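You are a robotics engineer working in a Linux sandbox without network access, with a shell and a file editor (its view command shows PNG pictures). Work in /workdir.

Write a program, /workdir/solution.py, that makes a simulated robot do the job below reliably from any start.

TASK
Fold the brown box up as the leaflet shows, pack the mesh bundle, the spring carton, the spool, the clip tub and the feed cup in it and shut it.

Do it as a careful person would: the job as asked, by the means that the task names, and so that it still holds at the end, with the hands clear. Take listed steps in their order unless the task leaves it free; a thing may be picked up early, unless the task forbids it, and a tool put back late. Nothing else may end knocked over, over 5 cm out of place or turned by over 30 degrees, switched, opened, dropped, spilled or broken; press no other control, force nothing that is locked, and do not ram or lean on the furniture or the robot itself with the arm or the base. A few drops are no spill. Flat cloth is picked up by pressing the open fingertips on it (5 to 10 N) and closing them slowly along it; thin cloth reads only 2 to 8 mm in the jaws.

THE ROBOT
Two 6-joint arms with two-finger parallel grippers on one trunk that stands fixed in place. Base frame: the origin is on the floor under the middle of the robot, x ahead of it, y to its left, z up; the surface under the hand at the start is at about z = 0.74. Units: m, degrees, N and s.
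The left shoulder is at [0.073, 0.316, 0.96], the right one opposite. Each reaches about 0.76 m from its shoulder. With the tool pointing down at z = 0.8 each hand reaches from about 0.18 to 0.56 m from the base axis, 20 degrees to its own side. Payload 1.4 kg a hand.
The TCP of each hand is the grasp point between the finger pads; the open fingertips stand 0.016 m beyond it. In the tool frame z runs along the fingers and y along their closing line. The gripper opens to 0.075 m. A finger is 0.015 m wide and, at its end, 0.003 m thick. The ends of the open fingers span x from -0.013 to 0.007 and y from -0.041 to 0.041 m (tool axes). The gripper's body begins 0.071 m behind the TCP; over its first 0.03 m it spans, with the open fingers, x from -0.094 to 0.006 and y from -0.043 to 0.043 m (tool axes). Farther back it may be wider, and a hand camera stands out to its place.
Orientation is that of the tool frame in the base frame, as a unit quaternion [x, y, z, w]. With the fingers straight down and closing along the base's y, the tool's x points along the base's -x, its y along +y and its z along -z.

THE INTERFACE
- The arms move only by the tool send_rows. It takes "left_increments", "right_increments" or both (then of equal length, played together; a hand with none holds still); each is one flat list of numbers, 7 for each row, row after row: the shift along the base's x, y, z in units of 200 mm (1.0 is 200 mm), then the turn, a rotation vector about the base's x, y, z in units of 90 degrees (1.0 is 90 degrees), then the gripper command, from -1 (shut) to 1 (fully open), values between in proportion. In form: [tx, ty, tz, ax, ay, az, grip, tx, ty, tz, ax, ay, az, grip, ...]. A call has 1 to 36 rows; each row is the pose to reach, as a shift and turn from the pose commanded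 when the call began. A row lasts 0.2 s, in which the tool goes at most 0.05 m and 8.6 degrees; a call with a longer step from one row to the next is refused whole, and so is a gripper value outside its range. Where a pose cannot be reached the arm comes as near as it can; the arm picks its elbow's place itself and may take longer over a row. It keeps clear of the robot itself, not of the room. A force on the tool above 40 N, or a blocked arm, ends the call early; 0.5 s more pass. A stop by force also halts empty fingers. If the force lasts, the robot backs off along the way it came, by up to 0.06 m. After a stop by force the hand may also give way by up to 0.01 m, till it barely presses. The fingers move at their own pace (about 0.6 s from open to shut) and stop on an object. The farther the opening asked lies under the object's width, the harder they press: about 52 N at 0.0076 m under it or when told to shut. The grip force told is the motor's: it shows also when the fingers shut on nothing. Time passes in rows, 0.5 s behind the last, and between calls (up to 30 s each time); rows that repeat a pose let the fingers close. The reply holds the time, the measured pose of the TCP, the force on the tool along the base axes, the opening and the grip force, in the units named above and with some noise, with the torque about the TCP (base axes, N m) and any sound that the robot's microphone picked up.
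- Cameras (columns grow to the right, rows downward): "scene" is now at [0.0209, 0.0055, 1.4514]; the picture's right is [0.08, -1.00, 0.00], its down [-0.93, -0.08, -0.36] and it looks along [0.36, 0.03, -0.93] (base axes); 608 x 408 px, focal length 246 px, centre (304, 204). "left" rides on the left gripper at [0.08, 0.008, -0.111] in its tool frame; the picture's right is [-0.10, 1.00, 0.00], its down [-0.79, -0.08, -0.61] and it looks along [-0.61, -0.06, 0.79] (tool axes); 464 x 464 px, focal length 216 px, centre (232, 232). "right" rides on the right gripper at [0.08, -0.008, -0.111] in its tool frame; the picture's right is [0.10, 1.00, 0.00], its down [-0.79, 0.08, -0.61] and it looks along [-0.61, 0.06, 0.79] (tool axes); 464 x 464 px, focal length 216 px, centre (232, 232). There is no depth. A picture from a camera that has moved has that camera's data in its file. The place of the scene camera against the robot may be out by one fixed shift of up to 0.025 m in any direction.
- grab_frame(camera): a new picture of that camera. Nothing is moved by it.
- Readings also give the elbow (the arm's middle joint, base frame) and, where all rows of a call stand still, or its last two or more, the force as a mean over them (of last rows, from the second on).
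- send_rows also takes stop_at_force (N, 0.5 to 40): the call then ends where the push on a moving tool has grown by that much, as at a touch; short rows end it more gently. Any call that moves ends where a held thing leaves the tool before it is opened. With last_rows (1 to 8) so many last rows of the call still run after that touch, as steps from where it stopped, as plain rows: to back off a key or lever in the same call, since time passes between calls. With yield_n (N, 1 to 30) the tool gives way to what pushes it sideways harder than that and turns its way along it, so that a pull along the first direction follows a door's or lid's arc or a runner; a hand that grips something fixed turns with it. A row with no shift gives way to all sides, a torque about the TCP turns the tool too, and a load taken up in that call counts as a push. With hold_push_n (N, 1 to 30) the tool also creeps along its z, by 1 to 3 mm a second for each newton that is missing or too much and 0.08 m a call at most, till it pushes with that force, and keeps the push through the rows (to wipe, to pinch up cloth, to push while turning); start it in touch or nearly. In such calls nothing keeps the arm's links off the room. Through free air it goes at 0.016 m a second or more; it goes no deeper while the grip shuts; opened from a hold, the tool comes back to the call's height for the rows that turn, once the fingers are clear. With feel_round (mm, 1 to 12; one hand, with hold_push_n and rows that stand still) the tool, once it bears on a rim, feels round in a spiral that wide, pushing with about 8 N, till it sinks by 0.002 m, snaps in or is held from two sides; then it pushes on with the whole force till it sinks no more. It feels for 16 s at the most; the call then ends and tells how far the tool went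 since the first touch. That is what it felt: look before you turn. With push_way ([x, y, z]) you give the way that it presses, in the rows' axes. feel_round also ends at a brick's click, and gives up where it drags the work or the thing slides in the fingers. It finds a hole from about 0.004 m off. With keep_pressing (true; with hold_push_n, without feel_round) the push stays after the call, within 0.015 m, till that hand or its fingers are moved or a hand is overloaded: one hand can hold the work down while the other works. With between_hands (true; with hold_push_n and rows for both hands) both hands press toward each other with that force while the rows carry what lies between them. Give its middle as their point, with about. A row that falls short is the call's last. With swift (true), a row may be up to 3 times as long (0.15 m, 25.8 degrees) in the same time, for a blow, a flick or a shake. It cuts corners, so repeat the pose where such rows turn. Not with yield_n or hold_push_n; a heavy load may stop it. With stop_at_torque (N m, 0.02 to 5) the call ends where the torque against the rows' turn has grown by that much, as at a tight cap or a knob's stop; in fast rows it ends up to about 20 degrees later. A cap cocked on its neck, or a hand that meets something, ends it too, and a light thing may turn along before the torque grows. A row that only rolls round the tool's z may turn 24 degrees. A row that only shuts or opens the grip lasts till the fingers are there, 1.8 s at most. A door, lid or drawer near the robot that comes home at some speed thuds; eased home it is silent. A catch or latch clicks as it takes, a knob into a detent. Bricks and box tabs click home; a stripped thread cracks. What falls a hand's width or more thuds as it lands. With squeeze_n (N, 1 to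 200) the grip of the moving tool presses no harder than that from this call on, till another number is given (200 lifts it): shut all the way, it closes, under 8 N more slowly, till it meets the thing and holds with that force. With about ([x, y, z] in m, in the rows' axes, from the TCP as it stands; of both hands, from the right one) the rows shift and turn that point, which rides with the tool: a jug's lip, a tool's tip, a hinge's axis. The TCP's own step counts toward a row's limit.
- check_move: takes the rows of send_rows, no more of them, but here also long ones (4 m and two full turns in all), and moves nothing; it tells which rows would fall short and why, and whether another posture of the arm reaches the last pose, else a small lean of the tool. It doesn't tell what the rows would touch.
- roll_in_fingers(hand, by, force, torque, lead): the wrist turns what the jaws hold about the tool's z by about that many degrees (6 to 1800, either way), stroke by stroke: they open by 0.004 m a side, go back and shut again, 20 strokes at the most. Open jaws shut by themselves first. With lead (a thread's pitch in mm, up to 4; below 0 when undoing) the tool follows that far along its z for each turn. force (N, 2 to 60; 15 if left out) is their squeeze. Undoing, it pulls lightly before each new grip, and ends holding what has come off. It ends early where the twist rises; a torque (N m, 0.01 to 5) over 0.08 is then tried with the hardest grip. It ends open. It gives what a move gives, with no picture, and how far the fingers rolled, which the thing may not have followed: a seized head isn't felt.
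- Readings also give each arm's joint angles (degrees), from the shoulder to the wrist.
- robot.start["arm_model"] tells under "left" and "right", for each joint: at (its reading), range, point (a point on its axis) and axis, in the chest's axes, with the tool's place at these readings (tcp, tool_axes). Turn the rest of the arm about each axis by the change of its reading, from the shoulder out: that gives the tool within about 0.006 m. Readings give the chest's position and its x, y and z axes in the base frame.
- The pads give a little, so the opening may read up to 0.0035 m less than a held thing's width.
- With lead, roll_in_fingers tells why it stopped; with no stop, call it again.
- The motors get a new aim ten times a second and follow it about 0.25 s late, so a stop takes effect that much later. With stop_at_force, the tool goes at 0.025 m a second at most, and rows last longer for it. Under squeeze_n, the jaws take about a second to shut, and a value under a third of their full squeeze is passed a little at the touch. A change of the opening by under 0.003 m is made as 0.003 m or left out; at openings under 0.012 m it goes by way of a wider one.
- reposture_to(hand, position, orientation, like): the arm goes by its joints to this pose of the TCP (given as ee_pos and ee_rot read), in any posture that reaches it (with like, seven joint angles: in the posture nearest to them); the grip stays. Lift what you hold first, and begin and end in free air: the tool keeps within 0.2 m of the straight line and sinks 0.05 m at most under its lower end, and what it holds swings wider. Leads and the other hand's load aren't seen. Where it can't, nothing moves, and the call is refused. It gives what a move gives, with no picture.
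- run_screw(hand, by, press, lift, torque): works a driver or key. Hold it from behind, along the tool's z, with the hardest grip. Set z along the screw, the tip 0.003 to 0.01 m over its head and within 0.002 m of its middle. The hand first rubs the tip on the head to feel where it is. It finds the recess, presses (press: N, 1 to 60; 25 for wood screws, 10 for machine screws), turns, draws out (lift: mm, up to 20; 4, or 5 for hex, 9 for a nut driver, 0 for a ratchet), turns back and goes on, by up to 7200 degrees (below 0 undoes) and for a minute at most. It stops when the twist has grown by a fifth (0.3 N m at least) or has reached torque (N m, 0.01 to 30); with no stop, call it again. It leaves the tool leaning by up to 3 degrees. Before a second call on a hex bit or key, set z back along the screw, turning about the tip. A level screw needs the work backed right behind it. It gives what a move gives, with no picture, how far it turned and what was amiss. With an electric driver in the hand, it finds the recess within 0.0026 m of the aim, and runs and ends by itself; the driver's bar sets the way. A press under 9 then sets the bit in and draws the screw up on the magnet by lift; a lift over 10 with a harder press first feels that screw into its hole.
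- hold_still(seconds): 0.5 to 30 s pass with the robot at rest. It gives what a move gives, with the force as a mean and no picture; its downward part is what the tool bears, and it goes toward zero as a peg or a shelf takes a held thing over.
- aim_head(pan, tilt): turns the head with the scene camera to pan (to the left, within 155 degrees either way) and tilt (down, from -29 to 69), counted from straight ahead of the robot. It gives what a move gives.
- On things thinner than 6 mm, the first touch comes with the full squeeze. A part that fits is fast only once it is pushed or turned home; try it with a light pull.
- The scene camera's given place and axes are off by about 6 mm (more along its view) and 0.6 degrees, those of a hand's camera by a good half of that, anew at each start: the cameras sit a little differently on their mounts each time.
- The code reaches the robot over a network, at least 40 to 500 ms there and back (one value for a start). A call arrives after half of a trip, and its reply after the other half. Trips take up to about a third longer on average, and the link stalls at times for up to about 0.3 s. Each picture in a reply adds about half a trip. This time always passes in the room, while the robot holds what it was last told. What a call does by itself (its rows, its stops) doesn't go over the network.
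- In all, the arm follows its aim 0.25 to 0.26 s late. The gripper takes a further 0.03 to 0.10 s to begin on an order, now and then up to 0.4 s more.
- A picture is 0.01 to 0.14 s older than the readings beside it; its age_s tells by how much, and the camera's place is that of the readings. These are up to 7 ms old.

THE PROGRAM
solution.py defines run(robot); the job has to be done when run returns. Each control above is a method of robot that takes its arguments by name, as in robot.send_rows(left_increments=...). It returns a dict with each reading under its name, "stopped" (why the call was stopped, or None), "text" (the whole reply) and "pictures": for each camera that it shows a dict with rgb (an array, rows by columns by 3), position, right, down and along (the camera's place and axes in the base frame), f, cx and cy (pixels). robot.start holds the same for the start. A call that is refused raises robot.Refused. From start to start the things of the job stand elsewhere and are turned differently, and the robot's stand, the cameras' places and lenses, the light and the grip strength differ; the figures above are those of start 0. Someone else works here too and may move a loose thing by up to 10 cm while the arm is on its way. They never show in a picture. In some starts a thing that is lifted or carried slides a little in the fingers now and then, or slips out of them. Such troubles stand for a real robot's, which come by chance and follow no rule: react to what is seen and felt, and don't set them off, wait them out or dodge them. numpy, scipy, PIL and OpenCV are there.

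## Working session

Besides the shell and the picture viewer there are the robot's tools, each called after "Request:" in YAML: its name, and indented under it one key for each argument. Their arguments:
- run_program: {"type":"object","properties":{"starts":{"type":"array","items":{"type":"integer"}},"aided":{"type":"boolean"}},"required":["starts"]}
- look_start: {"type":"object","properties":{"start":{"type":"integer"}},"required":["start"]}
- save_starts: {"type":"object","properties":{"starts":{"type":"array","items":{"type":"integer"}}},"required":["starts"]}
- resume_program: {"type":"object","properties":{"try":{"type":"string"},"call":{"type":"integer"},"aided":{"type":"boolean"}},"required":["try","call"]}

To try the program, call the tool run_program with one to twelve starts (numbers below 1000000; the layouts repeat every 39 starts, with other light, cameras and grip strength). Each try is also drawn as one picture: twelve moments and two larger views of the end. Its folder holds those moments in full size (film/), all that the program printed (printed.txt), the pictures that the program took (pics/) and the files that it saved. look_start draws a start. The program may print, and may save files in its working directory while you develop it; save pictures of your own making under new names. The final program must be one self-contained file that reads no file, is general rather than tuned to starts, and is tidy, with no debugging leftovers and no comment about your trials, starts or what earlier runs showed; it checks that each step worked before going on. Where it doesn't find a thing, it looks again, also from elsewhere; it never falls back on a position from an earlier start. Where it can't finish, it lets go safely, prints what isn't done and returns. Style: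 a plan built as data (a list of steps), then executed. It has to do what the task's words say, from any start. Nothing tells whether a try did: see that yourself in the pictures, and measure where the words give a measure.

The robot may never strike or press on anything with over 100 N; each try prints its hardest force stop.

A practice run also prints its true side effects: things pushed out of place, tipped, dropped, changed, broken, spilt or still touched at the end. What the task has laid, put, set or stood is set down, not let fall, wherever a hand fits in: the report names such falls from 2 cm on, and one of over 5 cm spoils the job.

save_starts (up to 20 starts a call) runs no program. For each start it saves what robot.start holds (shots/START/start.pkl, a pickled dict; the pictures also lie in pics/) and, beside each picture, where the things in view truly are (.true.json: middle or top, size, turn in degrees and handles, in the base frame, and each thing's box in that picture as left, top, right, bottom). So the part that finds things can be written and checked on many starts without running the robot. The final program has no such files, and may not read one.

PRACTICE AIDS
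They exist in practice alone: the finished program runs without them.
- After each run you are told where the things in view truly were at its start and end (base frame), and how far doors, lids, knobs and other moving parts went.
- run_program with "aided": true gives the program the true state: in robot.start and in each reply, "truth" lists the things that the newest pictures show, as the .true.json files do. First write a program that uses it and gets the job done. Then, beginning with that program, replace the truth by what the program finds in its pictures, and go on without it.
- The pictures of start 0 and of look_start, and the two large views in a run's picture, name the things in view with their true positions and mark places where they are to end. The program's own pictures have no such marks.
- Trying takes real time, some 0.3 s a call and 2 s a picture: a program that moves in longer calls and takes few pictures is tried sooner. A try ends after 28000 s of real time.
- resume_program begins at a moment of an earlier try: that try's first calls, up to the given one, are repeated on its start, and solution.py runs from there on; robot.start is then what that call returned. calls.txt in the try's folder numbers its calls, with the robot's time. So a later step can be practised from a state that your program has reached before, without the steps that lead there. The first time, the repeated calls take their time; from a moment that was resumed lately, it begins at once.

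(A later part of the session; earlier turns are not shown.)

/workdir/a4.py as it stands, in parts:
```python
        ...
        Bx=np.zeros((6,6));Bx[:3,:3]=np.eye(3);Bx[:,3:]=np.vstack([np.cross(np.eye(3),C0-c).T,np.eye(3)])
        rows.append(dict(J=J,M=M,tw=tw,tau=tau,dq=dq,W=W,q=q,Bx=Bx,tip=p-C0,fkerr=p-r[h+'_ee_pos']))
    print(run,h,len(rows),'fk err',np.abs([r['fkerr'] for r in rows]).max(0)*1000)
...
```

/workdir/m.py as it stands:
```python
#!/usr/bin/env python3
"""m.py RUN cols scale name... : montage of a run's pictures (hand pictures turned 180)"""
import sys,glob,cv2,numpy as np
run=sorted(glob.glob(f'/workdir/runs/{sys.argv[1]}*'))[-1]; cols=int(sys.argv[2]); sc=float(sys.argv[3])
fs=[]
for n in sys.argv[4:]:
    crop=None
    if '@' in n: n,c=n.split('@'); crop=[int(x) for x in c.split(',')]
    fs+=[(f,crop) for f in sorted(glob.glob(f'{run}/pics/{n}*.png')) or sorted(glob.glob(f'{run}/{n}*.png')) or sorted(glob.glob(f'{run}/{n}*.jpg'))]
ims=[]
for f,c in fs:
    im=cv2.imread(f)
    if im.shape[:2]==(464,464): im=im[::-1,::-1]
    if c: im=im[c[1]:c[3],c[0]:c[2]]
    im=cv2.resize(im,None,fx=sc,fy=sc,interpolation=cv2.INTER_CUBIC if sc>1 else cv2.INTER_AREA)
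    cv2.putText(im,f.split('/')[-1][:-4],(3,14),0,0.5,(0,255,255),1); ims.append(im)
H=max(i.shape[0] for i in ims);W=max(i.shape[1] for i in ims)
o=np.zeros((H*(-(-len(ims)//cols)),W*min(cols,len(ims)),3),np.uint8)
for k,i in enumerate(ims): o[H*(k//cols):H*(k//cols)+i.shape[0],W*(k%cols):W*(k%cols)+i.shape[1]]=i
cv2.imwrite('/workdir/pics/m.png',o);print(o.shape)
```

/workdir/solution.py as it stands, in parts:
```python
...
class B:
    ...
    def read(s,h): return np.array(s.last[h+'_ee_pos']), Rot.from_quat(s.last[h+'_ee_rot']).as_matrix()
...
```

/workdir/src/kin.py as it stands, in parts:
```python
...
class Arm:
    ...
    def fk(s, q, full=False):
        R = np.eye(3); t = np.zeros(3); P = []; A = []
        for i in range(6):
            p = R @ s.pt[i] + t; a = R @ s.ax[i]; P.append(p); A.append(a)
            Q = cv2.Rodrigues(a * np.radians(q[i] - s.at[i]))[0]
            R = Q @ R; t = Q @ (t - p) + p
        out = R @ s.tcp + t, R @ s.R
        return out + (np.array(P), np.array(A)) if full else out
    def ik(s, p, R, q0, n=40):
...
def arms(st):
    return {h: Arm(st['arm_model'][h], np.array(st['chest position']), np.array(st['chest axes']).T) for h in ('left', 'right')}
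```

View /workdir/pics/m.png

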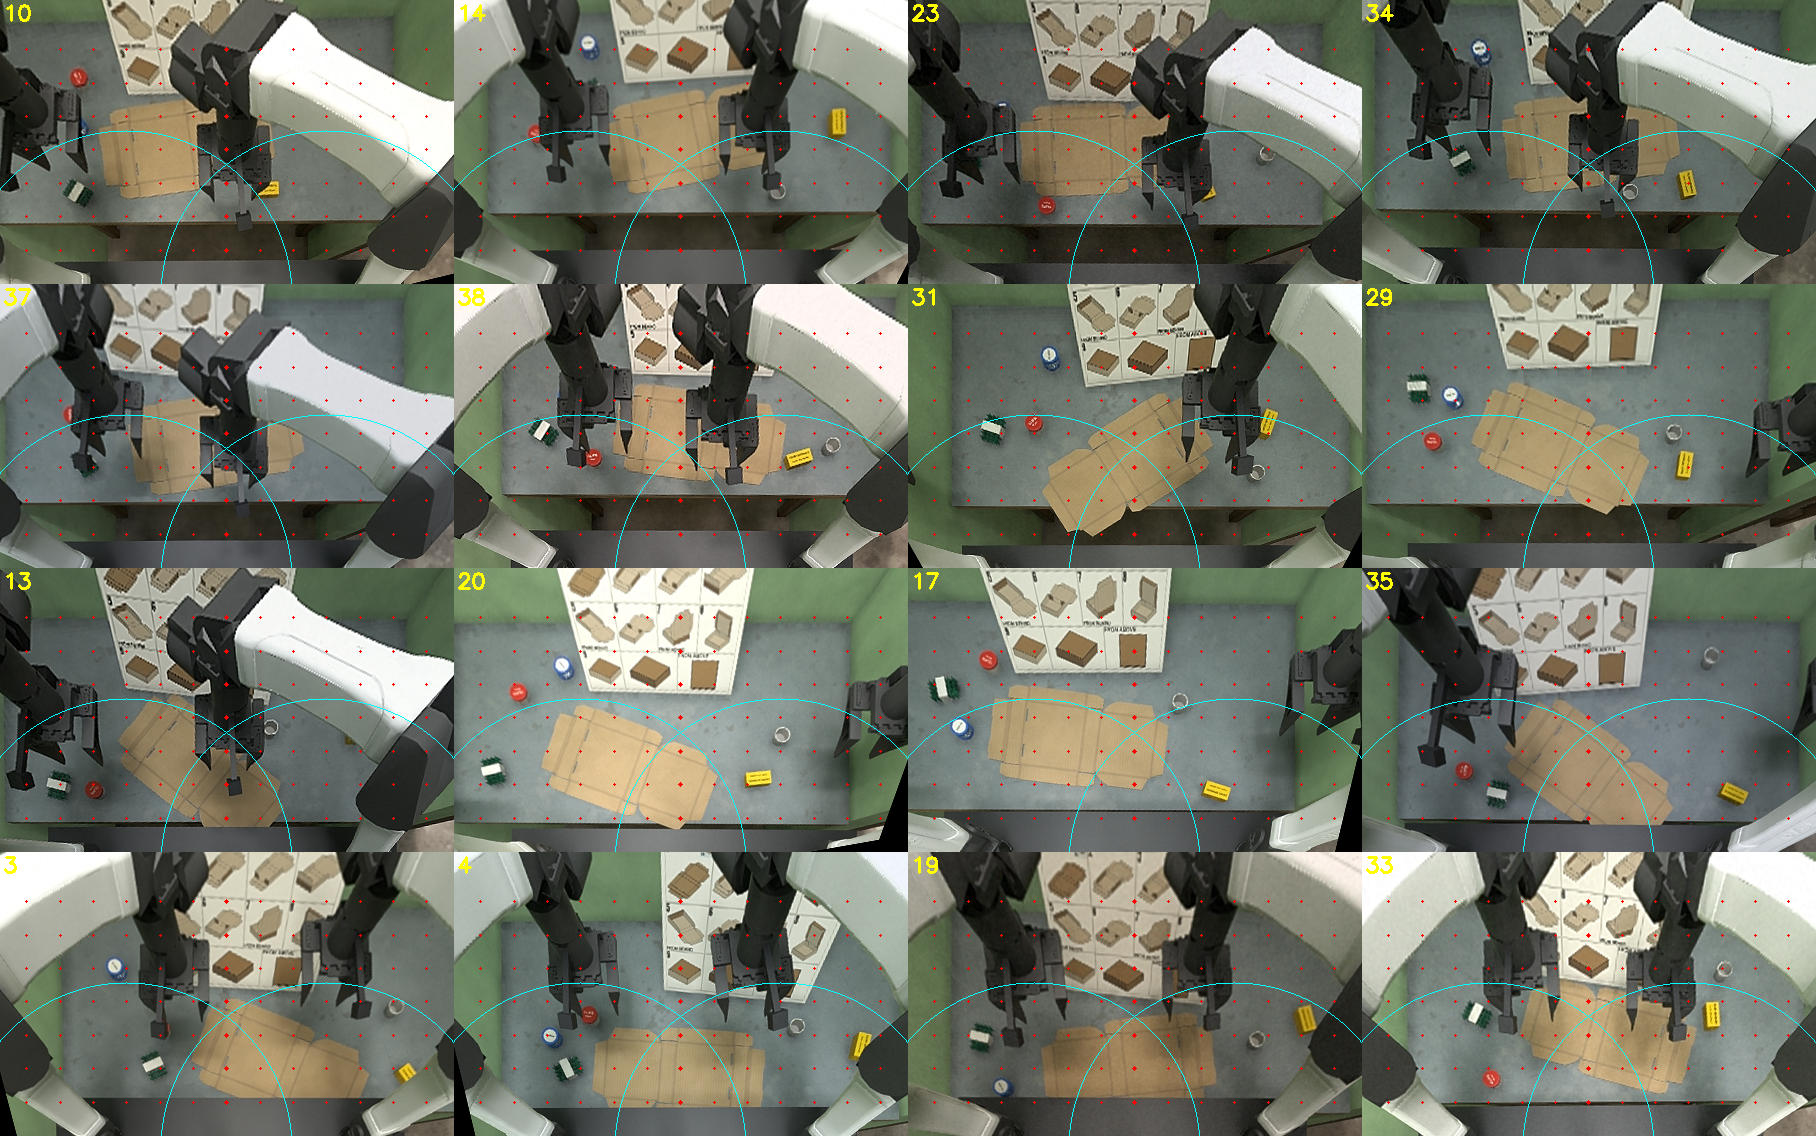

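```bash
cd /workdir; cat > a6.py <<'E'
from a2 import *
for run in ('004_start0','004_start1'):
  st,log=pickle.load(open(f'runs/{run}/log.pkl','rb'));A=arms(st)
  for h in ('left','right'):
    E=[];T=[];DQ=[];prev=None
    for L in log:
        if L['cam']!=h: continue
        r=L['last'];q=np.array(r[h+'_joint angles'])[[0,1,3,4,5,6]];qc,_=A[h].ik(*L['cmd'][h],q)
        p,R,P,Ax=A[h].fk(q,True);J=np.vstack([np.cross(Ax,p-P).T,Ax.T])
        if prev is not None: E.append(qc-q);T.append(J.T@np.r_[r[h+'_ft_force'],r[h+'_ft_torque']]);DQ.append(q-prev)
        prev=q
    E,T,DQ=map(np.array,(E,T,DQ));print(run,h)
    print(' err*sign',(E*np.sign(DQ)).mean(0),(E*np.sign(DQ)).std(0),'mean',E.mean(0));print(' tau*sign',(T*np.sign(DQ)).mean(0),(T*np.sign(DQ)).std(0))
    print(' kp',np.array([np.polyfit(np.radians(E[:,j]),T[:,j],1)[0] for j in range(6)]),'corr',np.array([np.corrcoef(E[:,j],T[:,j])[0,1] for j in range(6)]))
print(np.c_[DQ[:12],E[:12],T[:12]])
E
python3 a6.py; sed -i "s/('+gain',.*\]:/('+read',lambda r:[r['J']*r['tau'],r['J']*r['tr']],[.02]*12),('+both',lambda r:[r['J']*r['tau'],r['J']*r['tr'],r['J']*np.tanh(r['dq'])],[.02]*18)][3:]:/; s/rows.append(dict(J=J,/rows.append(dict(tr=np.vstack([np.cross(Ax,p-P).T,Ax.T]).T@np.r_[r[h+'_ft_force'],r[h+'_ft_torque']],J=J,/" a4.py; python3 a4.py | tail -16
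```

```text
004_start0 left
 err*sign [0.27 0.62 0.65 0.42 0.41 0.36] [0.13 0.45 0.38 0.29 0.21 0.24] mean [-0.07  0.3  -0.28  0.04  0.03 -0.09]
 tau*sign [-0.34  0.36 -1.15  0.62 -0.01 -0.03] [0.3  0.23 0.56 0.61 0.17 0.1 ]
 kp [-60.    23.94 -95.09  73.68  -0.33  -3.79] corr [-0.69  0.71 -0.93  0.77 -0.02 -0.27]
004_start0 right
 err*sign [0.24 0.71 0.6  0.3  0.44 0.35] [0.07 0.55 0.99 0.42 0.26 0.16] mean [-0.01  0.14 -0.19 -0.08  0.02 -0.06]
 tau*sign [-0.15  0.4  -1.15  0.2  -0.03 -0.08] [0.33 0.63 0.87 1.2  0.11 0.13]
 kp [-24.64  18.11 -19.49 -13.97  -3.15  -8.07] corr [-0.31  0.41 -0.28 -0.11 -0.25 -0.36]
004_start1 left
 err*sign [0.22 0.66 0.49 0.4  0.46 0.29] [0.11 0.35 0.4  0.23 0.21 0.2 ] mean [-0.04  0.13 -0.13 -0.02 -0.01 -0.05]
 tau*sign [-0.17  0.18 -0.9   0.58 -0.02 -0.04] [0.26 0.34 0.76 0.58 0.11 0.1 ]
 kp [-33.8   12.95 -85.64  58.42  -3.71  -8.24] corr [-0.47  0.46 -0.83  0.61 -0.3  -0.47]
004_start1 right
 err*sign [0.22 0.84 0.34 0.36 0.44 0.45] [0.09 0.32 0.52 0.41 0.21 0.13] mean [ 0.04 -0.28  0.14 -0.12 -0.    0.11]
 tau*sign [-0.13  0.15 -0.78  0.16 -0.01 -0.  ] [0.35 0.67 1.1  1.05 0.12 0.09]
 kp [-30.27  15.48 -86.52  47.64   0.27   0.61] corr [-0.34  0.34 -0.7   0.42  0.02  0.05]
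[[ 14.6  -12.5    9.2   22.7   12.2  -58.1    0.22  -0.59  -0.02   0.95   0.53  -0.32  -0.15   0.01  -0.78  -0.69  -0.06  -0.02]
 [ -7.1   15.   -16.4   -4.1   -9.6   82.6   -0.21   0.58   0.61  -0.56  -0.28   0.52   0.43  -1.07  -0.67  -0.1   -0.13   0.  ]
 [  3.1   -4.7   10.3    8.2    0.2  -85.8    0.36  -0.95   0.38   0.04   0.46  -0.38  -0.42  -0.22  -0.7   -0.57   0.2   -0.01]
 [ -2.5    3.8   -7.4   -4.8    3.6   71.7   -0.14   0.5   -0.04  -0.21   0.61   0.55   0.28   0.45   1.07   0.82  -0.12  -0.12]
 [-14.3   -4.5   -4.4   18.   -13.    12.    -0.15  -1.14  -0.18   0.11  -0.57   0.56   0.1    0.5    0.45   0.11   0.07  -0.04]
 [  6.9   -4.    15.   -30.    -0.8   10.1    0.26  -1.06   1.03  -0.93   0.3    0.41  -0.46  -0.24  -1.27  -0.95   0.18   0.11]
 [-16.4   18.1  -24.6   20.5  -18.4  -50.5   -0.06   1.37  -1.78   1.15  -0.38  -0.39   0.83   0.99   1.9    1.4   -0.14   0.1 ]
 [ 16.6  -16.5   25.   -19.5   15.8   44.3    0.11  -0.93   0.47  -0.35   0.34   0.24  -0.21   0.48   0.    -0.21   0.14  -0.06]
 [ -6.9    8.2  -19.6   15.5  -10.6  -61.1   -0.27   0.69  -0.55   0.39  -0.54  -0.26   0.43   0.4    1.04   0.85  -0.08   0.13]
 [ 12.2    6.7  -15.5   32.3   52.4   67.3    0.17   0.8   -0.62   0.43   0.36   0.41  -0.06  -0.41  -0.05   0.24   0.06  -0.09]
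 [ -9.7  -19.5   29.1  -41.5  -34.2  -71.1   -0.23  -0.78   0.07  -0.24  -0.65  -0.58   0.17   0.05  -0.97  -0.89  -0.06   0.01]
 [  9.5   14.6  -20.6   25.7    4.8   17.4    0.04   0.69  -0.29   0.1    0.12   0.42   0.05   1.48   2.75   2.09  -0.09   0.05]]
004_start1 left 21 fk err [0.66 0.57 0.64]
 raw tip [-4.22 -2.75  1.15] [2.26 3.18 1.39] rot [0.58 0.54 1.34]
   +dir chi 0.89 tip [0.37 0.39 0.36] rot [0.09 0.08 0.05] off [ 0.07 -0.11 -0.8   1.03  0.52  1.63] mnt [-1.85 -5.02 -2.18] [ 0.13 -0.09  0.12] 
         [-0.    0.03  0.06  0.47  0.33 -0.42 -0.19 -0.05 -0.05 -0.07 -0.1  -0.05]
   +read chi 1.2 tip [0.47 0.71 0.37] rot [0.06 0.1  0.12] off [ 0.08 -0.57 -0.48  0.81  0.58  1.62] mnt [-1.24 -5.11 -1.5 ] [ 0.3  -0.08  0.13] 
         [ 0.    0.05  0.08  0.6   0.35  0.44  0.17 -0.13  0.03 -0.04  1.02 -0.03]
   +both chi 0.79 tip [0.38 0.38 0.33] rot [0.07 0.09 0.05] off [ 0.08 -0.08 -0.89  0.93  0.55  1.63] mnt [-1.68 -5.06 -2.07] [ 0.18 -0.08  0.12] 
         [-0.    0.03  0.09  0.5   0.24 -0.4  -0.04 -0.08  0.01 -0.01  0.75 -0.01 -0.18 -0.04 -0.04 -0.05 -0.07 -0.05]
004_start1 right 24 fk err [0.45 0.72 0.45]
 raw tip [ 4.42  4.43 -7.11] [1.97 1.47 2.45] rot [-1.7  -2.17 -0.5 ]
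   +dir chi 1.2 tip [0.31 0.58 0.57] rot [0.1  0.07 0.07] off [ 0.68 -0.91  1.27 -1.1   2.87  0.46] mnt [-4.84 -0.3   3.65] [-0.39  0.44  0.01] 
         [ 0.    0.09 -0.16  0.64  0.29  1.48 -0.17 -0.08 -0.01 -0.03 -0.06 -0.01]
   +read chi 1.71 tip [0.91 0.89 0.55] rot [0.1  0.08 0.14] off [ 0.66 -0.99  1.61 -1.09  2.9   0.49] mnt [-4.07 -0.33  4.86] [-0.39  0.48  0.01] 
         [ 0.    0.08 -0.2   0.75  0.35  3.8   0.17  0.04 -0.11  0.09  0.16 -0.03]
   +both chi 1.13 tip [0.31 0.56 0.52] rot [0.1  0.07 0.08] off [ 0.69 -0.8   1.3  -1.09  2.91  0.44] mnt [-4.88 -0.31  3.56] [-0.4   0.42  0.01] 
         [-0.    0.09 -0.18  0.72  0.27  1.9  -0.03 -0.   -0.06  0.05 -0.1   0.15 -0.17 -0.06 -0.02 -0.   -0.06 -0.01]
```

```bash
cd /workdir
cat > src/00_head.py <<'E'
"""Fold the mailer box, pack five things in it and shut it."""
import cv2
import numpy as np
from scipy.ndimage import map_coordinates
from scipy.spatial.transform import Rotation

TABLE = 0.74
MM = 0.001
X, Y, Z = np.eye(3)
HANDS = ('left', 'right')
SIDE = {'left': 1, 'right': -1}
OTHER = {'left': 'right', 'right': 'left'}


class Failed(Exception):
    """A step could not be done."""


# ---------------------------------------------------------------- geometry

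def unit(v):
    v = np.asarray(v, float)
    return v / np.linalg.norm(v)


def turn(vec):
    return cv2.Rodrigues(np.asarray(vec, float))[0]


def rot(axis, degrees):
    return turn(unit(axis) * np.radians(degrees))


def rotvec(R):
    return Rotation.from_matrix(R).as_rotvec()


def pose(p=(0, 0, 0), R=np.eye(3)):
    T = np.eye(4)
    T[:3, :3], T[:3, 3] = R, p
    return T


def inv(T):
    return pose(-T[:3, :3].T @ T[:3, 3], T[:3, :3].T)


def apply(T, points):
    return np.asarray(points, float) @ T[:3, :3].T + T[:3, 3]


def axes(z, x):
    """The rotation with this z axis and its x axis as near to x as can be."""
    z = unit(z)
    x = unit(np.asarray(x, float) - z * (z @ x))
    return np.column_stack([x, np.cross(z, x), z])


def about(point, axis, degrees):
    R = rot(axis, degrees)
    return pose(np.asarray(point) - R @ point, R)


def nudged(T, twist):
    """T shifted by twist[:3] and turned about its own origin by twist[3:]."""
    return pose(T[:3, 3] + twist[:3], turn(twist[3:]) @ T[:3, :3])


def shifted(T, shift):
    return pose(T[:3, 3] + shift, T[:3, :3])


def twist_to(A, B):
    return np.r_[B[:3, 3] - A[:3, 3], rotvec(B[:3, :3] @ A[:3, :3].T)]


def cross(a, b):
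    return np.stack([a[..., 1] * b[..., 2] - a[..., 2] * b[..., 1],
                     a[..., 2] * b[..., 0] - a[..., 0] * b[..., 2],
                     a[..., 0] * b[..., 1] - a[..., 1] * b[..., 0]], -1)


DOWN = axes(-Z, -X)


# ---------------------------------------------------------------- the arms

JOINTS = [0, 1, 3, 4, 5, 6]
FRICTION = np.array([0.24, 0.65, 0.55, 0.38, 0.42, 0.35])   # degrees that a joint trails its aim
PLAY = np.array([0.18, 0.05, 0.04, 0.05, 0.07, 0.04])       # degrees of backlash, each way
SAG = np.array([0.0, 0.07, 0.05, 0.55, 0.35, 0.0])          # degrees for each N m of weight


class Arm:
    """Kinematics of one arm; angles in degrees."""

    def __init__(self, start, hand):
        model = start['arm_model'][hand]
        chest = pose(start['chest position'], np.array(start['chest axes']).T)
        self.zero = np.array(model['at'])[JOINTS]
        self.low, self.high = np.array(model['range'])[JOINTS].T
        self.points = apply(chest, np.array(model['point'])[JOINTS])
        self.axes = np.array([chest[:3, :3] @ unit(model['axis'][j]) for j in JOINTS])
        tool = Rotation.from_matrix(np.array(model['tool_axes']).T).as_matrix()
        self.tool = chest @ pose(model['tcp'], tool)

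    def chain(self, q):
        """The tool's pose, and a point on and the direction of each joint's axis."""
        R, t = np.eye(3), np.zeros(3)
        points, dirs = np.empty((6, 3)), np.empty((6, 3))
        for j, angle in enumerate(np.radians(q - self.zero)):
            points[j], dirs[j] = R @ self.points[j] + t, R @ self.axes[j]
            Q = turn(dirs[j] * angle)
            R, t = Q @ R, Q @ (t - points[j]) + points[j]
        return pose(t, R) @ self.tool, points, dirs

    def fk(self, q):
        return self.chain(q)[0]

    def jacobian(self, q):
        T, points, dirs = self.chain(q)
        return np.vstack([cross(dirs, T[:3, 3] - points).T, dirs.T])

    def ik(self, goal, q, rounds=30):
        """Joint angles near q for this pose, and how far they miss it (m)."""
        weight = np.array([1, 1, 1, 0.15, 0.15, 0.15])
        for _ in range(rounds):
            T, points, dirs = self.chain(q)
            miss = weight * np.r_[goal[:3, 3] - T[:3, 3], cv2.Rodrigues(goal[:3, :3] @ T[:3, :3].T)[0].ravel()]
            if miss @ miss < 1e-9:
                break
            J = weight[:, None] * np.vstack([cross(dirs, T[:3, 3] - points).T, dirs.T])
            step = np.degrees(np.linalg.solve(J.T @ J + 2e-5 * np.eye(6), J.T @ miss))
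            q = np.clip(q + step * min(1, 25 / (abs(step).max() + 1e-9)), self.low, self.high)
        return q, np.linalg.norm(miss)

    def sag(self, q):
        """How far the joints give under the arm's weight."""
        T, points, dirs = self.chain(q)
        places = np.array([(points[1] + points[2]) / 2, (points[2] + points[3]) / 2, (points[3] + points[4]) / 2,
                           points[5], apply(T, [-0.028, 0, -0.1])])
        masses = np.array([1.2, 1.0, 0.45, 0.4, 0.78])
        borne = np.arange(1, 6)[None] >= np.arange(6)[:, None]
        levers = cross(places[None] - points[:, None], -9.81 * Z) * (borne * masses)[..., None]
        return SAG * (levers.sum(1) * dirs).sum(1)
E
cat > src/10_rig.py <<'E'


# ---------------------------------------------------------------- calibration and motion

OFFSET = {'left': slice(0, 6), 'right': slice(12, 18)}      # joint offsets, radians
MOUNT = {'left': slice(6, 12), 'right': slice(18, 24), 'scene': slice(24, 30)}
BOX = slice(30, 33)                                         # x, y, yaw


class Rig:
    """The robot, with a running estimate of its own errors and of the box's place."""

    def __init__(self, robot):
        self.robot = robot
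        self.arm = {h: Arm(robot.start, h) for h in HANDS}
        self.state = np.zeros(33)
        arm = [0.012] * 3 + [0.035] * 3 + [0.003] * 3 + [0.006] * 3
        self.cov = np.diag(np.square(arm + arm + [0.015] * 3 + [0.012] * 3 + [1, 1, 1]))
        self.q, self.play, self.read = {}, {h: np.zeros(6) for h in HANDS}, {}
        self.take(robot.start)
        self.aim = dict(self.read)
        self.lead = {h: np.zeros(6) for h in HANDS}
        self.goal = {h: self.tool(h) for h in HANDS}
        self.grip = {h: 0.075 for h in HANDS}

    def take(self, reply):
        """Note the readings of a reply."""
        self.reply = reply
        for h in HANDS:
            self.read[h] = pose(reply[h + '_ee_pos'], Rotation.from_quat(reply[h + '_ee_rot']).as_matrix())
            q = self.arm[h].ik(self.read[h], np.array(reply[h + '_joint angles'])[JOINTS], 4)[0]
            self.play[h] = np.clip(self.play[h] - (q - self.q.get(h, q)), -PLAY, PLAY)
            self.q[h] = q
        return reply

    def error(self, h, q, state=None):
        """True joint angles minus read ones, backlash apart."""
        return np.degrees((self.state if state is None else state)[OFFSET[h]]) + self.arm[h].sag(q)

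    def tool(self, h, state=None):
        """Where the tool truly is."""
        return self.arm[h].fk(self.q[h] + self.play[h] + self.error(h, self.q[h], state))

    def force(self, h):
        return np.array(self.reply[h + '_ft_force'])

    def width(self, h):
        return self.reply[h + '_grip_width']

    def box(self, state=None):
        x, y, yaw = (self.state if state is None else state)[BOX]
        return pose([x, y, TABLE], turn(yaw * Z))

    def camera(self, shot, state=None):
        """Where a picture was truly taken from."""
        state = self.state if state is None else state
        mount = nudged(np.eye(4), state[MOUNT[shot.name]])
        if shot.name == 'scene':
            return shot.given @ mount
        arm = self.arm[shot.name]
        true = arm.fk(shot.q + shot.play + self.error(shot.name, shot.q, state))
        return true @ inv(arm.fk(shot.q)) @ shot.given @ mount

    def update(self, residual, noise):
        """Kalman step; residual(state) should be zero, give or take the noise's covariance."""
        state = self.state.copy()
        for _ in range(2):
            r = residual(state)
            H = np.array([(residual(state + 1e-5 * e) - r) / 1e-5 for e in np.eye(len(state))]).T
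            S = H @ self.cov @ H.T + noise
            gain = np.linalg.solve(S, H @ self.cov).T
            surprise = r + H @ (self.state - state)
            state = self.state - gain @ surprise
        self.state, self.cov = state, self.cov - gain @ S @ gain.T
        return surprise @ np.linalg.solve(S, surprise)

    def look(self, name):
        return Shot(self, name, self.take(self.robot.grab_frame(camera=name))['pictures'][name])

    def send(self, aims, grips, **options):
        """Play lists of aims (poses as the robot reads them), 36 rows a call. Tells why it stopped."""
        count = len(next(iter(aims.values())))
        for first in range(0, count, 36):
            rows = {}
            for h in aims:
                rows[h + '_increments'] = [
                    float(v) for T, grip in zip(aims[h][first:first + 36], grips[h][first:first + 36])
                    for v in np.r_[twist_to(self.aim[h], T) / np.repeat([0.2, np.pi / 2], 3),
                                   np.clip(grip / 0.0375 - 1, -1, 1)]]
            stopped = self.take(self.robot.send_rows(**rows, **options))['stopped']
            for h in aims:
                self.aim[h], self.grip[h] = aims[h][:first + 36][-1], grips[h][:first + 36][-1]
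            if stopped:
                for h in aims:
                    self.aim[h], self.goal[h], self.lead[h] = self.read[h], self.tool(h), np.zeros(6)
                return stopped
        return None

    def follow(self, paths, grips=None, step=0.03, rest=1, lead=True, **options):
        """Take each hand through its list of true poses; the lists are played together."""
        paths = {h: [self.goal[h]] + list(path) for h, path in paths.items()}
        grips = {h: np.broadcast_to((grips or {}).get(h, self.grip[h]), len(paths[h]) - 1) for h in paths}
        aims, widths = {h: [] for h in paths}, {h: [] for h in paths}
        q = {h: self.arm[h].ik(self.goal[h], self.q[h])[0] for h in paths}
        for k in range(len(next(iter(grips.values())))):
            moves = {h: twist_to(path[k], path[k + 1]) for h, path in paths.items()}
            count = max(max(np.linalg.norm(m[:3]) / step, np.linalg.norm(m[3:]) / min(0.115, 8 * step))
                        for m in moves.values())
            for share in np.linspace(0, 1, max(1, int(np.ceil(count))) + 1)[1:]:
                for h in paths:
                    new = self.arm[h].ik(nudged(paths[h][k], share * moves[h]), q[h])[0]
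                    if lead:
                        self.lead[h] = np.clip(self.lead[h] + 3 * (new - q[h]) * FRICTION, -FRICTION - PLAY, FRICTION + PLAY)
                    q[h] = new
                    aims[h].append(self.arm[h].fk(new - self.error(h, new) + self.lead[h]))
                    widths[h].append(grips[h][k])
        for h in paths:
            aims[h] += aims[h][-1:] * rest
            widths[h] += widths[h][-1:] * rest
            self.goal[h] = paths[h][-1]
        return self.send(aims, widths, **options)

    def go(self, h, *path, grip=None, **options):
        return self.follow({h: path}, None if grip is None else {h: grip}, **options)

    def settle(self, h, within=0.001, rounds=3):
        """Work off what friction has left of the way to the goal."""
        arm = self.arm[h]
        for _ in range(rounds):
            miss = twist_to(self.tool(h), self.goal[h])
            if np.linalg.norm(miss[:3]) < within:
                break
            J = np.radians(arm.jacobian(self.q[h])) * np.array([1, 1, 1, 0.05, 0.05, 0.05])[:, None]
            need = np.linalg.solve(J.T @ J + 1e-7 * np.eye(6), J.T @ (miss * [1, 1, 1, 0.05, 0.05, 0.05]))
            aim = arm.ik(self.aim[h], self.q[h])[0]
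            ahead = aim - self.q[h]
            slack = np.where(ahead * need < 0, -ahead + np.sign(need) * 0.6 * FRICTION, 0) * (abs(need) > 0.12)
            aim = aim + need + slack
            true = arm.ik(self.goal[h], self.q[h])[0]
            self.lead[h] = aim - true + self.error(h, true)
            self.send({h: [arm.fk(aim)] * 2}, {h: [self.grip[h]] * 2})
        return twist_to(self.tool(h), self.goal[h])[:3]
E
cat > src/20_see.py <<'E'


# ---------------------------------------------------------------- seeing the blank

OUTLINE = MM * np.array([
    (0, -176.6), (33, -176.6), (35, -179.5), (65, -179.5), (67, -176.6), (86.2, -176.6), (88.9, -138.8),
    (94.7, -138.2), (122.8, -138.2), (133, -118.1), (132.9, -83.4), (134.7, -83.4), (134.7, 83.8), (132.8, 83.8),
    (132.8, 114.4), (122.7, 134.6), (95.2, 134.6), (87.1, 136), (98, 139.9), (107.8, 150), (114.9, 160.9),
    (122, 175), (122, 272.7), (87.2, 286.3), (81.6, 294.3), (70.5, 327.4), (0, 327.4)])


class Shot:
    """A picture and the readings that go with it."""

    def __init__(self, rig, name, picture):
        self.name, self.rgb = name, picture['rgb']
        self.f, self.centre = picture['f'], np.array([picture['cx'], picture['cy']]) - 0.5
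        self.given = pose(picture['position'], axes(picture['along'], picture['right']))
        if name in HANDS:
            self.q, self.play, self.width = rig.q[name], rig.play[name], rig.width(name)
        soft = cv2.GaussianBlur(self.rgb.astype('f4'), (0, 0), 0.7) + 4
        self.warmth = (soft[..., 0] - soft[..., 2]) / (soft[..., 0] + soft[..., 2])
        self.light = soft.mean(2)

    def project(self, camera, points):
        local = apply(inv(camera), points)
        return self.centre + self.f * local[..., :2] / np.maximum(local[..., 2:], 1e-3)

    def sample(self, image, pixels, outside=np.nan):
        return map_coordinates(image, [pixels[..., 1], pixels[..., 0]], order=1, cval=outside)


def outline_samples():
    points, normals = [], []
    for a, b in zip(OUTLINE[:-1], OUTLINE[1:]):
        length = np.linalg.norm(b - a)
        if length > 0.012:
            d = (b - a) / length
            for t in np.arange(0.003, length - 0.0029, 0.004):
                for s in (1, -1):
                    points.append([s * (a + t * d)[0], (a + t * d)[1], 0.003])
                    normals.append([s * d[1], -d[0], 0])
    return np.array(points), np.array(normals)


def match_blank(shot, camera, centre, yaws, reach):
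    """The blank's pose within reach of centre that best covers the card-coloured ground."""
    cell = 0.004
    half = int((reach + 0.38) / cell)
    grid = np.stack(np.meshgrid(*[np.arange(-half, half + 1) * cell] * 2, indexing='ij'), -1)
    pixels = shot.project(camera, np.concatenate([grid + centre[:2], np.full(grid.shape[:2] + (1,), TABLE)], -1))
    warmth, light = shot.sample(shot.warmth, pixels), shot.sample(shot.light, pixels, 0)
    card = (warmth > 0.13) & (warmth < 0.5)
    if card.sum() < 200:
        return None, 0
    ground = np.where(card, 1, np.where((warmth < 0.13) & (light > 0.45 * np.median(light[card])), -1, 0)).astype('f4')
    size, best = int(0.38 / cell), (0, None)
    shape = np.vstack([OUTLINE, OUTLINE[::-1] * [-1, 1]])
    for yaw in yaws:
        inside = np.zeros((2 * size + 1,) * 2, 'u1')
        corners = (shape @ turn(yaw * Z)[:2, :2].T / cell + size)[:, ::-1]
        cv2.fillPoly(inside, [np.round(corners * 16).astype('i4')], 1, shift=4)
        score = cv2.matchTemplate(ground, (2.0 * inside - cv2.dilate(inside, np.ones((17, 17)))).astype('f4'), cv2.TM_CCORR)
        if score.max() > best[0]:
            place = (np.array(np.unravel_index(score.argmax(), score.shape)) - half + size) * cell + centre[:2]
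            best = score.max(), np.r_[place, yaw]
    return best[1], best[0] * cell ** 2


def fit_blank(shot, camera, radii=(16, 10, 6, 4, 3, 3)):
    """Refine a camera's pose in the box frame on the flat blank's edge."""
    top, normals = outline_samples()
    first, prior = camera, np.diag([0.015 ** -2] * 3 + [0.05 ** -2] * 3)
    for radius in radii:
        points = top.copy()
        points[((camera[:3, 3] - top) * normals).sum(1) > 0, 2] = 0
        pixels = shot.project(camera, points)
        along = shot.project(camera, points + cross(normals, Z) * MM) - pixels
        across = np.c_[along[:, 1], -along[:, 0]] / np.linalg.norm(along, axis=1)[:, None]
        across *= np.sign(((shot.project(camera, points + normals * MM) - pixels) * across).sum(1))[:, None]
        steps = np.arange(-radius - 3, radius + 3.1, 0.5)
        line = pixels[:, None] + steps[None, :, None] * across[:, None]
        warmth, light = shot.sample(shot.warmth, line), shot.sample(shot.light, line, 0)
        edge = np.where((warmth[:, :-12] > 0.12) & (warmth[:, 12:] < 0.1) & (light[:, 12:] > 0.42 * light[:, :-12]),
                        warmth[:, 4:-8] - warmth[:, 8:-4], 0)
        k = np.clip((edge * (1 - 0.3 * abs(steps[6:-6]) / radius)).argmax(1), 1, edge.shape[1] - 2)
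        a, peak, b = (edge[np.arange(len(k)), k + d] for d in (-1, 0, 1))
        target = (pixels * across).sum(1) + steps[6:-6][k] + 0.5 * np.clip(0.5 * (a - b) / (a - 2 * peak + b - 1e-9), -1, 1)

        def misses(T):
            return (shot.project(T, points) * across).sum(1) - target
        for _ in range(4):
            miss = misses(camera)
            J = np.array([(misses(nudged(camera, 1e-5 * e)) - miss) / 1e-5 for e in np.eye(6)]).T
            weight = (peak > 0.06) / (1 + (miss / max(0.6, radius / 6)) ** 2) / max(1, radius / 4) ** 2
            info = J.T @ (J * weight[:, None]) + prior
            camera = nudged(camera, -np.linalg.solve(info, J.T @ (weight * miss) + prior @ twist_to(first, camera)))
    return camera, np.linalg.inv(info), int(((peak > 0.06) & (abs(miss) < 1)).sum())


def sight_blank(rig, name, coarse=False):
    """Take a picture of the flat blank and learn from it."""
    shot = rig.look(name)
    camera, box = rig.camera(shot), rig.state[BOX]
    if coarse:
        box, _ = match_blank(shot, camera, box, box[2] + np.radians(np.arange(-9, 10, 1.5)), 0.08)
        if box is None:
            return 0
    seen, cov, count = fit_blank(shot, inv(pose([*box[:2], TABLE], turn(box[2] * Z))) @ camera)
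    if count >= 90:
        rig.update(lambda s: twist_to(seen, inv(rig.box(s)) @ rig.camera(shot, s)),
                   cov + np.diag([0.0005 ** 2] * 3 + [0.002 ** 2] * 3))
    return count
E
cat > src/dev.py <<'E'


import pickle, sys, os, time
np.set_printoptions(precision=1, suppress=True, linewidth=200)
_LOG = open('log.txt', 'w')
def log(*a):
    print(*a, file=_LOG, flush=True)
class Counted:
    def __init__(s, robot, n=0): s._r = robot; s.n = n; s.start = robot.start; s.Refused = robot.Refused
    def __getattr__(s, k):
        f = getattr(s._r, k)
        def g(**kw):
            s.n += 1
            return f(**kw)
        return g
def save(rig, tag, extra=None):
    r = rig.robot; rig.robot = None
    pickle.dump(({k: v for k, v in rig.__dict__.items() if k not in ('arm',)}, {h: a.__dict__ for h, a in rig.arm.items()}, r.n, extra), open(f'cp_{tag}.pkl', 'wb')); rig.robot = r
    log('CHECKPOINT', tag, 'call', r.n)
def load(robot, path):
    import glob
    d, arms, n, extra = pickle.load(open(sorted(glob.glob('/workdir/runs/' + path))[-1], 'rb'))
    rig = Rig.__new__(Rig); rig.__dict__.update(d); rig.robot = Counted(robot, n); rig.arm = {}
    for h in HANDS:
        rig.arm[h] = Arm.__new__(Arm); rig.arm[h].__dict__.update(arms[h])
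    rig.extra = extra
    return rig
def truth(rig, pic=True):
    if pic: rig.look('scene')
    T = {t['name'].replace('brown box ', ''): t for t in rig.reply.get('truth', [])}
    b = T.get('brown box', {})
    return str((b.get('centre'), b.get('yaw'), b.get('tilt'))) + ' ' + ' '.join(f"{k}={t['now']:.0f}" for k, t in sorted(T.items()) if 'now' in t and abs(t['now']) > 0.6)
def park(rig):
    rig.follow({h: [pose([0.25, 0.36 * SIDE[h], 0.97], DOWN)] for h in HANDS})
def calibrate(rig):
    park(rig)
    shot = rig.look('scene')
    box, score = match_blank(shot, rig.camera(shot), np.array([0.42, 0.05]), np.radians(np.r_[-50:51:3, 130:231:3]), 0.3)
    rig.state[BOX] = box
    log('match', box[:2] * 1000, np.degrees(box[2]), score, sight_blank(rig, 'scene'))
    c = rig.box()[:3, 3]
    for h in HANDS:
        s = SIDE[h]; first = True
        for dp, yaw, lean in [((-.04, .06, .15), 45, (0, -10)), ((-.03, .02, .08), 90, (-20, 0)), ((-.05, -.04, .07), 10, (-25, 0)), ((0, 0, .07), 50, (10, -25)), ((-.05, .05, .06), 110, (0, 0))]:
            T = pose(c + np.array(dp) * [1, s, 1], turn(np.radians([lean[0] * s, lean[1], 0])) @ rot(Z, -s * yaw) @ DOWN)
            q, e = rig.arm[h].ik(T, rig.q[h])
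            rig.go(h, rig.arm[h].fk(q)); n = sight_blank(rig, h, first); first = first and n < 90
            log(h, round(e, 4), n, rig.state[BOX][:2] * 1000, np.degrees(rig.state[32]).round(2), np.degrees(rig.state[OFFSET[h]]), rig.state[MOUNT[h]][:3] * 1000)
        rig.go(h, shifted(rig.goal[h], 0.06 * Z), pose([0.25, 0.36 * s, 0.97], DOWN))
E
cat > mk.sh <<'E'
#!/bin/bash
cd /workdir; cat src/[0-9]*.py src/dev.py $1 > solution.py; python3 -m py_compile solution.py
E
chmod +x mk.sh; cat > e.py <<'E'
def run(robot):
    rig = Rig(Counted(robot)); calibrate(rig); log(truth(rig)); save(rig,'cal')
    B=rig.box(); c=B[:3,3]
    # photo session: right gripper seen by the left camera
    shots=[]
    rig.go('left', pose([0.30,0.16,0.93], rot(X,-50)@rot(Z,-90)@DOWN))
    for yaw,g in ((0,.075),(0,0),(90,.075),(90,0),(45,0),(135,0.0)):
        rig.go('right', pose([0.30,0.03,0.80], rot(Z,yaw)@DOWN), grip=g, rest=4); log(rig.settle('right')*1000)
        s=rig.look('left'); shots.append((s.rgb,s.f,s.centre,inv(rig.tool('right'))@rig.camera(s),rig.width('right')))
    pickle.dump(shots,open('shots.pkl','wb'))
    rig.go('left', pose([0.25,0.36,0.97], DOWN))
    # stiffness
    for R in (rot(Z,45)@DOWN, rot(X,35)@rot(Z,90)@DOWN):
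        T=pose(c+[0,0,0.003+0.016+0.006],R); rig.go('right',shifted(T,.02*Z),T); log('settle',rig.settle('right')*1000)
        for k in list(range(1,15))+list(range(13,-1,-2)):
            rig.go('right',shifted(T,-.002*k*Z)); log(k*2, (rig.tool('right')[:3,3]-c)*1000, np.degrees(twist_to(T,rig.tool('right'))[3:]), rig.force('right'), rig.reply['stopped'])
    log(truth(rig))
E
./mk.sh e.py
```

```text
(no output)
```

Request:
run_program:
  starts: [25]
  aided: true

```text
start 25: the program crashed; ended at 2 s after 2 calls; force stops 0; side effects: none; picture: runs/005_start25/film.png
truly, at the start (base frame, m): brown box middle [0.378, 0.141, 0.741], turned -178.0 degrees; mesh bundle middle [0.301, 0.398, 0.75], turned -98.0 degrees; brown box inside top [0.379, 0.139, 0.743], turned -178.0 degrees; spring carton middle [0.365, -0.343, 0.753], turned -99.0 degrees; spool middle [0.402, 0.428, 0.752], turned 62.0 degrees; clip tub middle [0.54, 0.387, 0.754], turned -44.0 degrees; feed cup middle [0.518, -0.258, 0.755], turned 28.0 degrees; brown box wall top middle [0.375, 0.274, 0.741], turned to -0.0 degrees (shut 90.0, open 0.0); brown box inner wall middle [0.374, 0.299, 0.741], turned to 0.0 degrees (shut 90.0, open 0.0); brown box front wall middle [0.376, 0.249, 0.741], turned to -0.0 degrees (shut 90.0, open 0.0); brown box right front ear middle [0.263, 0.248, 0.741], turned to -0.0 degrees (shut 90.0, open 0.0); brown box right side middle [0.265, 0.138, 0.741], turned to 0.0 degrees (shut 90.0, open 0.0); brown box left front ear middle [0.488, 0.254, 0.741], turned to -0.0 degrees (shut 90.0, open 0.0); brown box left side middle [0.492, 0.144, 0.741], turned to 0.0 degrees (shut 90.0, open 0.0); brown box lid flap middle [0.387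, -0.169, 0.741], turned to 0.0 degrees (shut 90.0, open 0.0); brown box back wall middle [0.381, 0.033, 0.741], turned to -0.0 degrees (shut 90.0, open 0.0)
truly, at the end (base frame, m): brown box middle [0.378, 0.141, 0.741], turned -178.0 degrees; mesh bundle middle [0.301, 0.398, 0.75], turned -98.0 degrees; brown box inside top [0.379, 0.139, 0.743], turned -178.0 degrees; spring carton middle [0.365, -0.343, 0.753], turned -99.0 degrees; spool middle [0.402, 0.428, 0.752], turned 62.0 degrees; clip tub middle [0.54, 0.387, 0.754], turned -44.0 degrees; feed cup middle [0.518, -0.258, 0.755], turned 28.0 degrees; brown box right front ear middle [0.263, 0.248, 0.741], turned to -0.0 degrees (shut 90.0, open 0.0); brown box inner wall middle [0.374, 0.299, 0.741], turned to 0.0 degrees (shut 90.0, open 0.0); brown box wall top middle [0.375, 0.274, 0.741], turned to -0.0 degrees (shut 90.0, open 0.0); brown box front wall middle [0.376, 0.249, 0.741], turned to -0.0 degrees (shut 90.0, open 0.0); brown box right side middle [0.265, 0.138, 0.741], turned to 0.0 degrees (shut 90.0, open 0.0); brown box lid flap middle [0.387, -0.169, 0.741], turned to 0.0 degrees (shut 90.0, open 0.0); brown box left front ear middle [0.488, 0.254, 0.741], turned to -0.0 degrees (shut 90.0, open 0.0); brown box right lid wing middle [0.281, -0.076, 0.741], turned to 0.0 degrees (shut 90.0, open 0.0); brown box lid middle [0.384, -0.07, 0.741], turned to 0.0 degrees (shut 90.0, open 0.0)
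truly, parts that move: brown box wall top turns from 90 (shut) to 0 (open) degrees: -0 at the start, -0 to -0 on the way, -0 at the end; brown box inner wall turns from 90 (shut) to 0 (open) degrees: 0 at the start, 0 to 0 on the way, 0 at the end; brown box front wall turns from 90 (shut) to 0 (open) degrees: -0 at the start, -0 to -0 on the way, -0 at the end; brown box right front ear turns from 90 (shut) to 0 (open) degrees: -0 at the start, -0 to -0 on the way, -0 at the end; brown box right side turns from 90 (shut) to 0 (open) degrees: 0 at the start, 0 to 0 on the way, 0 at the end; brown box left front ear turns from 90 (shut) to 0 (open) degrees: -0 at the start, -0 to -0 on the way, -0 at the end; brown box left side turns from 90 (shut) to 0 (open) degrees: 0 at the start, 0 to 0 on the way, 0 at the end; brown box lid flap turns from 90 (shut) to 0 (open) degrees: 0 at the start, 0 to 0 on the way, 0 at the end
Traceback (most recent call last):
  File "solution.py", line 451, in run
    rig = Rig(Counted(robot)); calibrate(rig); log(truth(rig)); save(rig,'cal')
                               ~~~~~~~~~^^^^^
  File "solution.py", line 437, in calibrate
    shot = rig.look('scene')
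  File "solution.py", line 223, in look
    return Shot(self, name, self.take(self.robot.grab_frame(camera=name))['pictures'][name])
                            ~~~~~~~~~^^^^^^^^^^^^^^^^^^^^^^^^^^^^^^^^^^^^
  File "solution.py", line 175, in take
    self.read[h] = pose(reply[h + '_ee_pos'], Rotation.from_quat(reply[h + '_ee_rot']).as_matrix())
                        ~~~~~^^^^^^^^^^^^^^^
KeyError: 'left_ee_pos'
```

```bash
cd /workdir; cat $(ls -d runs/* | tail -1)/log.txt
```

```text
(no output)
```

```bash
cd /workdir; sed -i "s/return Shot(self, name, self.take(self.robot.grab_frame(camera=name))\['pictures'\]\[name\])/return Shot(self, name, self.robot.grab_frame(camera=name)['pictures'][name])/" src/10_rig.py
python3 - <<'E'
s=open('/workdir/src/dev.py').read()
s=s.replace("            return f(**kw)\n","            r = f(**kw); s.truth = r.get('truth', getattr(s, 'truth', []))\n            return r\n").replace("rig.reply.get('truth', [])","rig.robot.truth")
open('/workdir/src/dev.py','w').write(s)
E
./mk.sh e.py; cat > l.sh <<'E'
#!/bin/bash
cd /workdir; for d in $(ls -d runs/${1:-$(ls runs | tail -1 | cut -c1-3)}*); do echo "== $d"; cat $d/log.txt; done
E
chmod +x l.sh
```

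```text
(no output)
```

Request:
run_program:
  starts: [25]
  aided: true

```text
start 25: the program crashed; ended at 63 s after 41 calls; force stops 0; side effects: none; picture: runs/006_start25/film.png
truly, at the start (base frame, m): brown box middle [0.378, 0.141, 0.741], turned -178.0 degrees; mesh bundle middle [0.301, 0.398, 0.75], turned -98.0 degrees; brown box inside top [0.379, 0.139, 0.743], turned -178.0 degrees; spring carton middle [0.365, -0.343, 0.753], turned -99.0 degrees; spool middle [0.402, 0.428, 0.752], turned 62.0 degrees; clip tub middle [0.54, 0.387, 0.754], turned -44.0 degrees; feed cup middle [0.518, -0.258, 0.755], turned 28.0 degrees; brown box wall top middle [0.375, 0.274, 0.741], turned to -0.0 degrees (shut 90.0, open 0.0); brown box inner wall middle [0.374, 0.299, 0.741], turned to 0.0 degrees (shut 90.0, open 0.0); brown box front wall middle [0.376, 0.249, 0.741], turned to -0.0 degrees (shut 90.0, open 0.0); brown box right front ear middle [0.263, 0.248, 0.741], turned to -0.0 degrees (shut 90.0, open 0.0); brown box right side middle [0.265, 0.138, 0.741], turned to 0.0 degrees (shut 90.0, open 0.0); brown box left front ear middle [0.488, 0.254, 0.741], turned to -0.0 degrees (shut 90.0, open 0.0); brown box left side middle [0.492, 0.144, 0.741], turned to 0.0 degrees (shut 90.0, open 0.0); brown box lid flap middle [0.387, -0.169, 0.741], turned to 0.0 degrees (shut 90.0, open 0.0); brown box back wall middle [0.381, 0.033, 0.741], turned to -0.0 degrees (shut 90.0, open 0.0)
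truly, at the end (base frame, m): brown box middle [0.378, 0.141, 0.741], turned -178.0 degrees; mesh bundle middle [0.301, 0.398, 0.75], turned -98.0 degrees; brown box inside top [0.379, 0.139, 0.743], turned -178.0 degrees; spool middle [0.402, 0.428, 0.752], turned 62.0 degrees; clip tub middle [0.54, 0.387, 0.754], turned -44.0 degrees; feed cup middle [0.518, -0.258, 0.755], turned 28.0 degrees; brown box right back ear middle [0.268, 0.03, 0.741], turned to 0.0 degrees (shut 90.0, open 0.0); brown box back wall middle [0.381, 0.033, 0.741], turned to -0.0 degrees (shut 90.0, open 0.0); brown box right lid wing middle [0.281, -0.076, 0.741], turned to 0.0 degrees (shut 90.0, open 0.0); brown box right side middle [0.265, 0.138, 0.741], turned to 0.0 degrees (shut 90.0, open 0.0); brown box lid middle [0.384, -0.07, 0.741], turned to 0.0 degrees (shut 90.0, open 0.0); brown box left back ear middle [0.494, 0.036, 0.741], turned to 0.0 degrees (shut 90.0, open 0.0); brown box right front ear middle [0.263, 0.248, 0.741], turned to -0.0 degrees (shut 90.0, open 0.0); brown box front wall middle [0.376, 0.249, 0.741], turned to -0.0 degrees (shut 90.0, open 0.0); brown box left lid wing middle [0.488, -0.07, 0.741], turned to 0.0 degrees (shut 90.0, open 0.0); brown box lid flap middle [0.387, -0.169, 0.741], turned to 0.0 degrees (shut 90.0, open 0.0)
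truly, parts that move: brown box wall top turns from 90 (shut) to 0 (open) degrees: -0 at the start, -0 to -0 on the way, -0 at the end; brown box inner wall turns from 90 (shut) to 0 (open) degrees: 0 at the start, 0 to 0 on the way, 0 at the end; brown box front wall turns from 90 (shut) to 0 (open) degrees: -0 at the start, -0 to -0 on the way, -0 at the end; brown box right front ear turns from 90 (shut) to 0 (open) degrees: -0 at the start, -0 to -0 on the way, -0 at the end; brown box right side turns from 90 (shut) to 0 (open) degrees: 0 at the start, 0 to 0 on the way, 0 at the end; brown box left front ear turns from 90 (shut) to 0 (open) degrees: -0 at the start, -0 to -0 on the way, -0 at the end; brown box left side turns from 90 (shut) to 0 (open) degrees: 0 at the start, 0 to 0 on the way, 0 at the end; brown box lid flap turns from 90 (shut) to 0 (open) degrees: 0 at the start, 0 to 0 on the way, 0 at the end
Traceback (most recent call last):
  File "solution.py", line 458, in run
    rig.go('right', pose([0.30,0.03,0.80], rot(Z,yaw)@DOWN), grip=g, rest=4); log(rig.settle('right')*1000)
                                                                                  ~~~~~~~~~~^^^^^^^^^
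  File "solution.py", line 286, in settle
    self.send({h: [arm.fk(aim)] * 2}, {h: [self.grip[h]] * 2})
    ~~~~~~~~~^^^^^^^^^^^^^^^^^^^^^^^^^^^^^^^^^^^^^^^^^^^^^^^^^
  File "solution.py", line 235, in send
    stopped = self.take(self.robot.send_rows(**rows, **options))['stopped']
                        ~~~~~~~~~~~~~~~~~~~~^^^^^^^^^^^^^^^^^^^
  File "solution.py", line 414, in g
    r = f(**kw); s.truth = r.get('truth', getattr(s, 'truth', []))
Refused: row 1 steps farther than a row can; nothing moved
```

```bash
cd /workdir; ./l.sh
```

```text
== runs/006_start25
match [392. 162.] 181.0 0.17472 330
left 0.0 271 [392.1 140.2] 182.01 [-0.1 -0.6 -0.5 -1.4  0.2 -1.1] [ 0.7  0.7 -1.4]
left 0.0 200 [385.9 142.3] 181.87 [-0.2 -0.4 -0.5 -1.5  0.1 -1.2] [-2.4 -2.  -6.1]
left 0.0 199 [386.4 143.3] 181.91 [-0.2 -0.5 -0.3 -1.7  0.2 -1.2] [-1.9 -2.3 -6.8]
left 0.0 157 [385.1 143.9] 181.84 [-0.2 -0.8 -0.1 -1.5  0.3 -1.3] [-1.6 -3.  -6.2]
left 0.0 167 [384.7 144.6] 181.81 [-0.2 -0.7 -0.1 -1.4  0.3 -1.4] [-1.4 -3.1 -6.6]
right 0.0112 198 [382.8 140.5] 181.19 [-0.1 -0.1 -0.1  0.2  1.7  0.2] [0.2 4.5 1.9]
right 0.0 140 [382.7 140.6] 181.22 [-0.4 -0.1 -0.5  0.2  1.8 -0.1] [1.9 5.2 1.4]
right 0.0 111 [382.5 140.1] 181.17 [-0.6  0.  -0.8  0.6  1.6 -0.2] [3.1 5.3 2.3]
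right 0.0585 130 [382.3 140.1] 181.12 [-0.6 -0.  -0.8  0.6  1.7 -0.2] [3.6 4.8 2.7]
right 0.0 101 [382.2 139.3] 181.07 [-0.6  0.  -0.9  0.8  1.8 -0.1] [3.3 4.6 2.3]
([0.378, 0.141, 0.741], -178.0, 0) 
CHECKPOINT cal call 26
[0.2 0.6 1.7]
[0.8 0.9 1. ]
[-0.7  0.3 -0.4]
```

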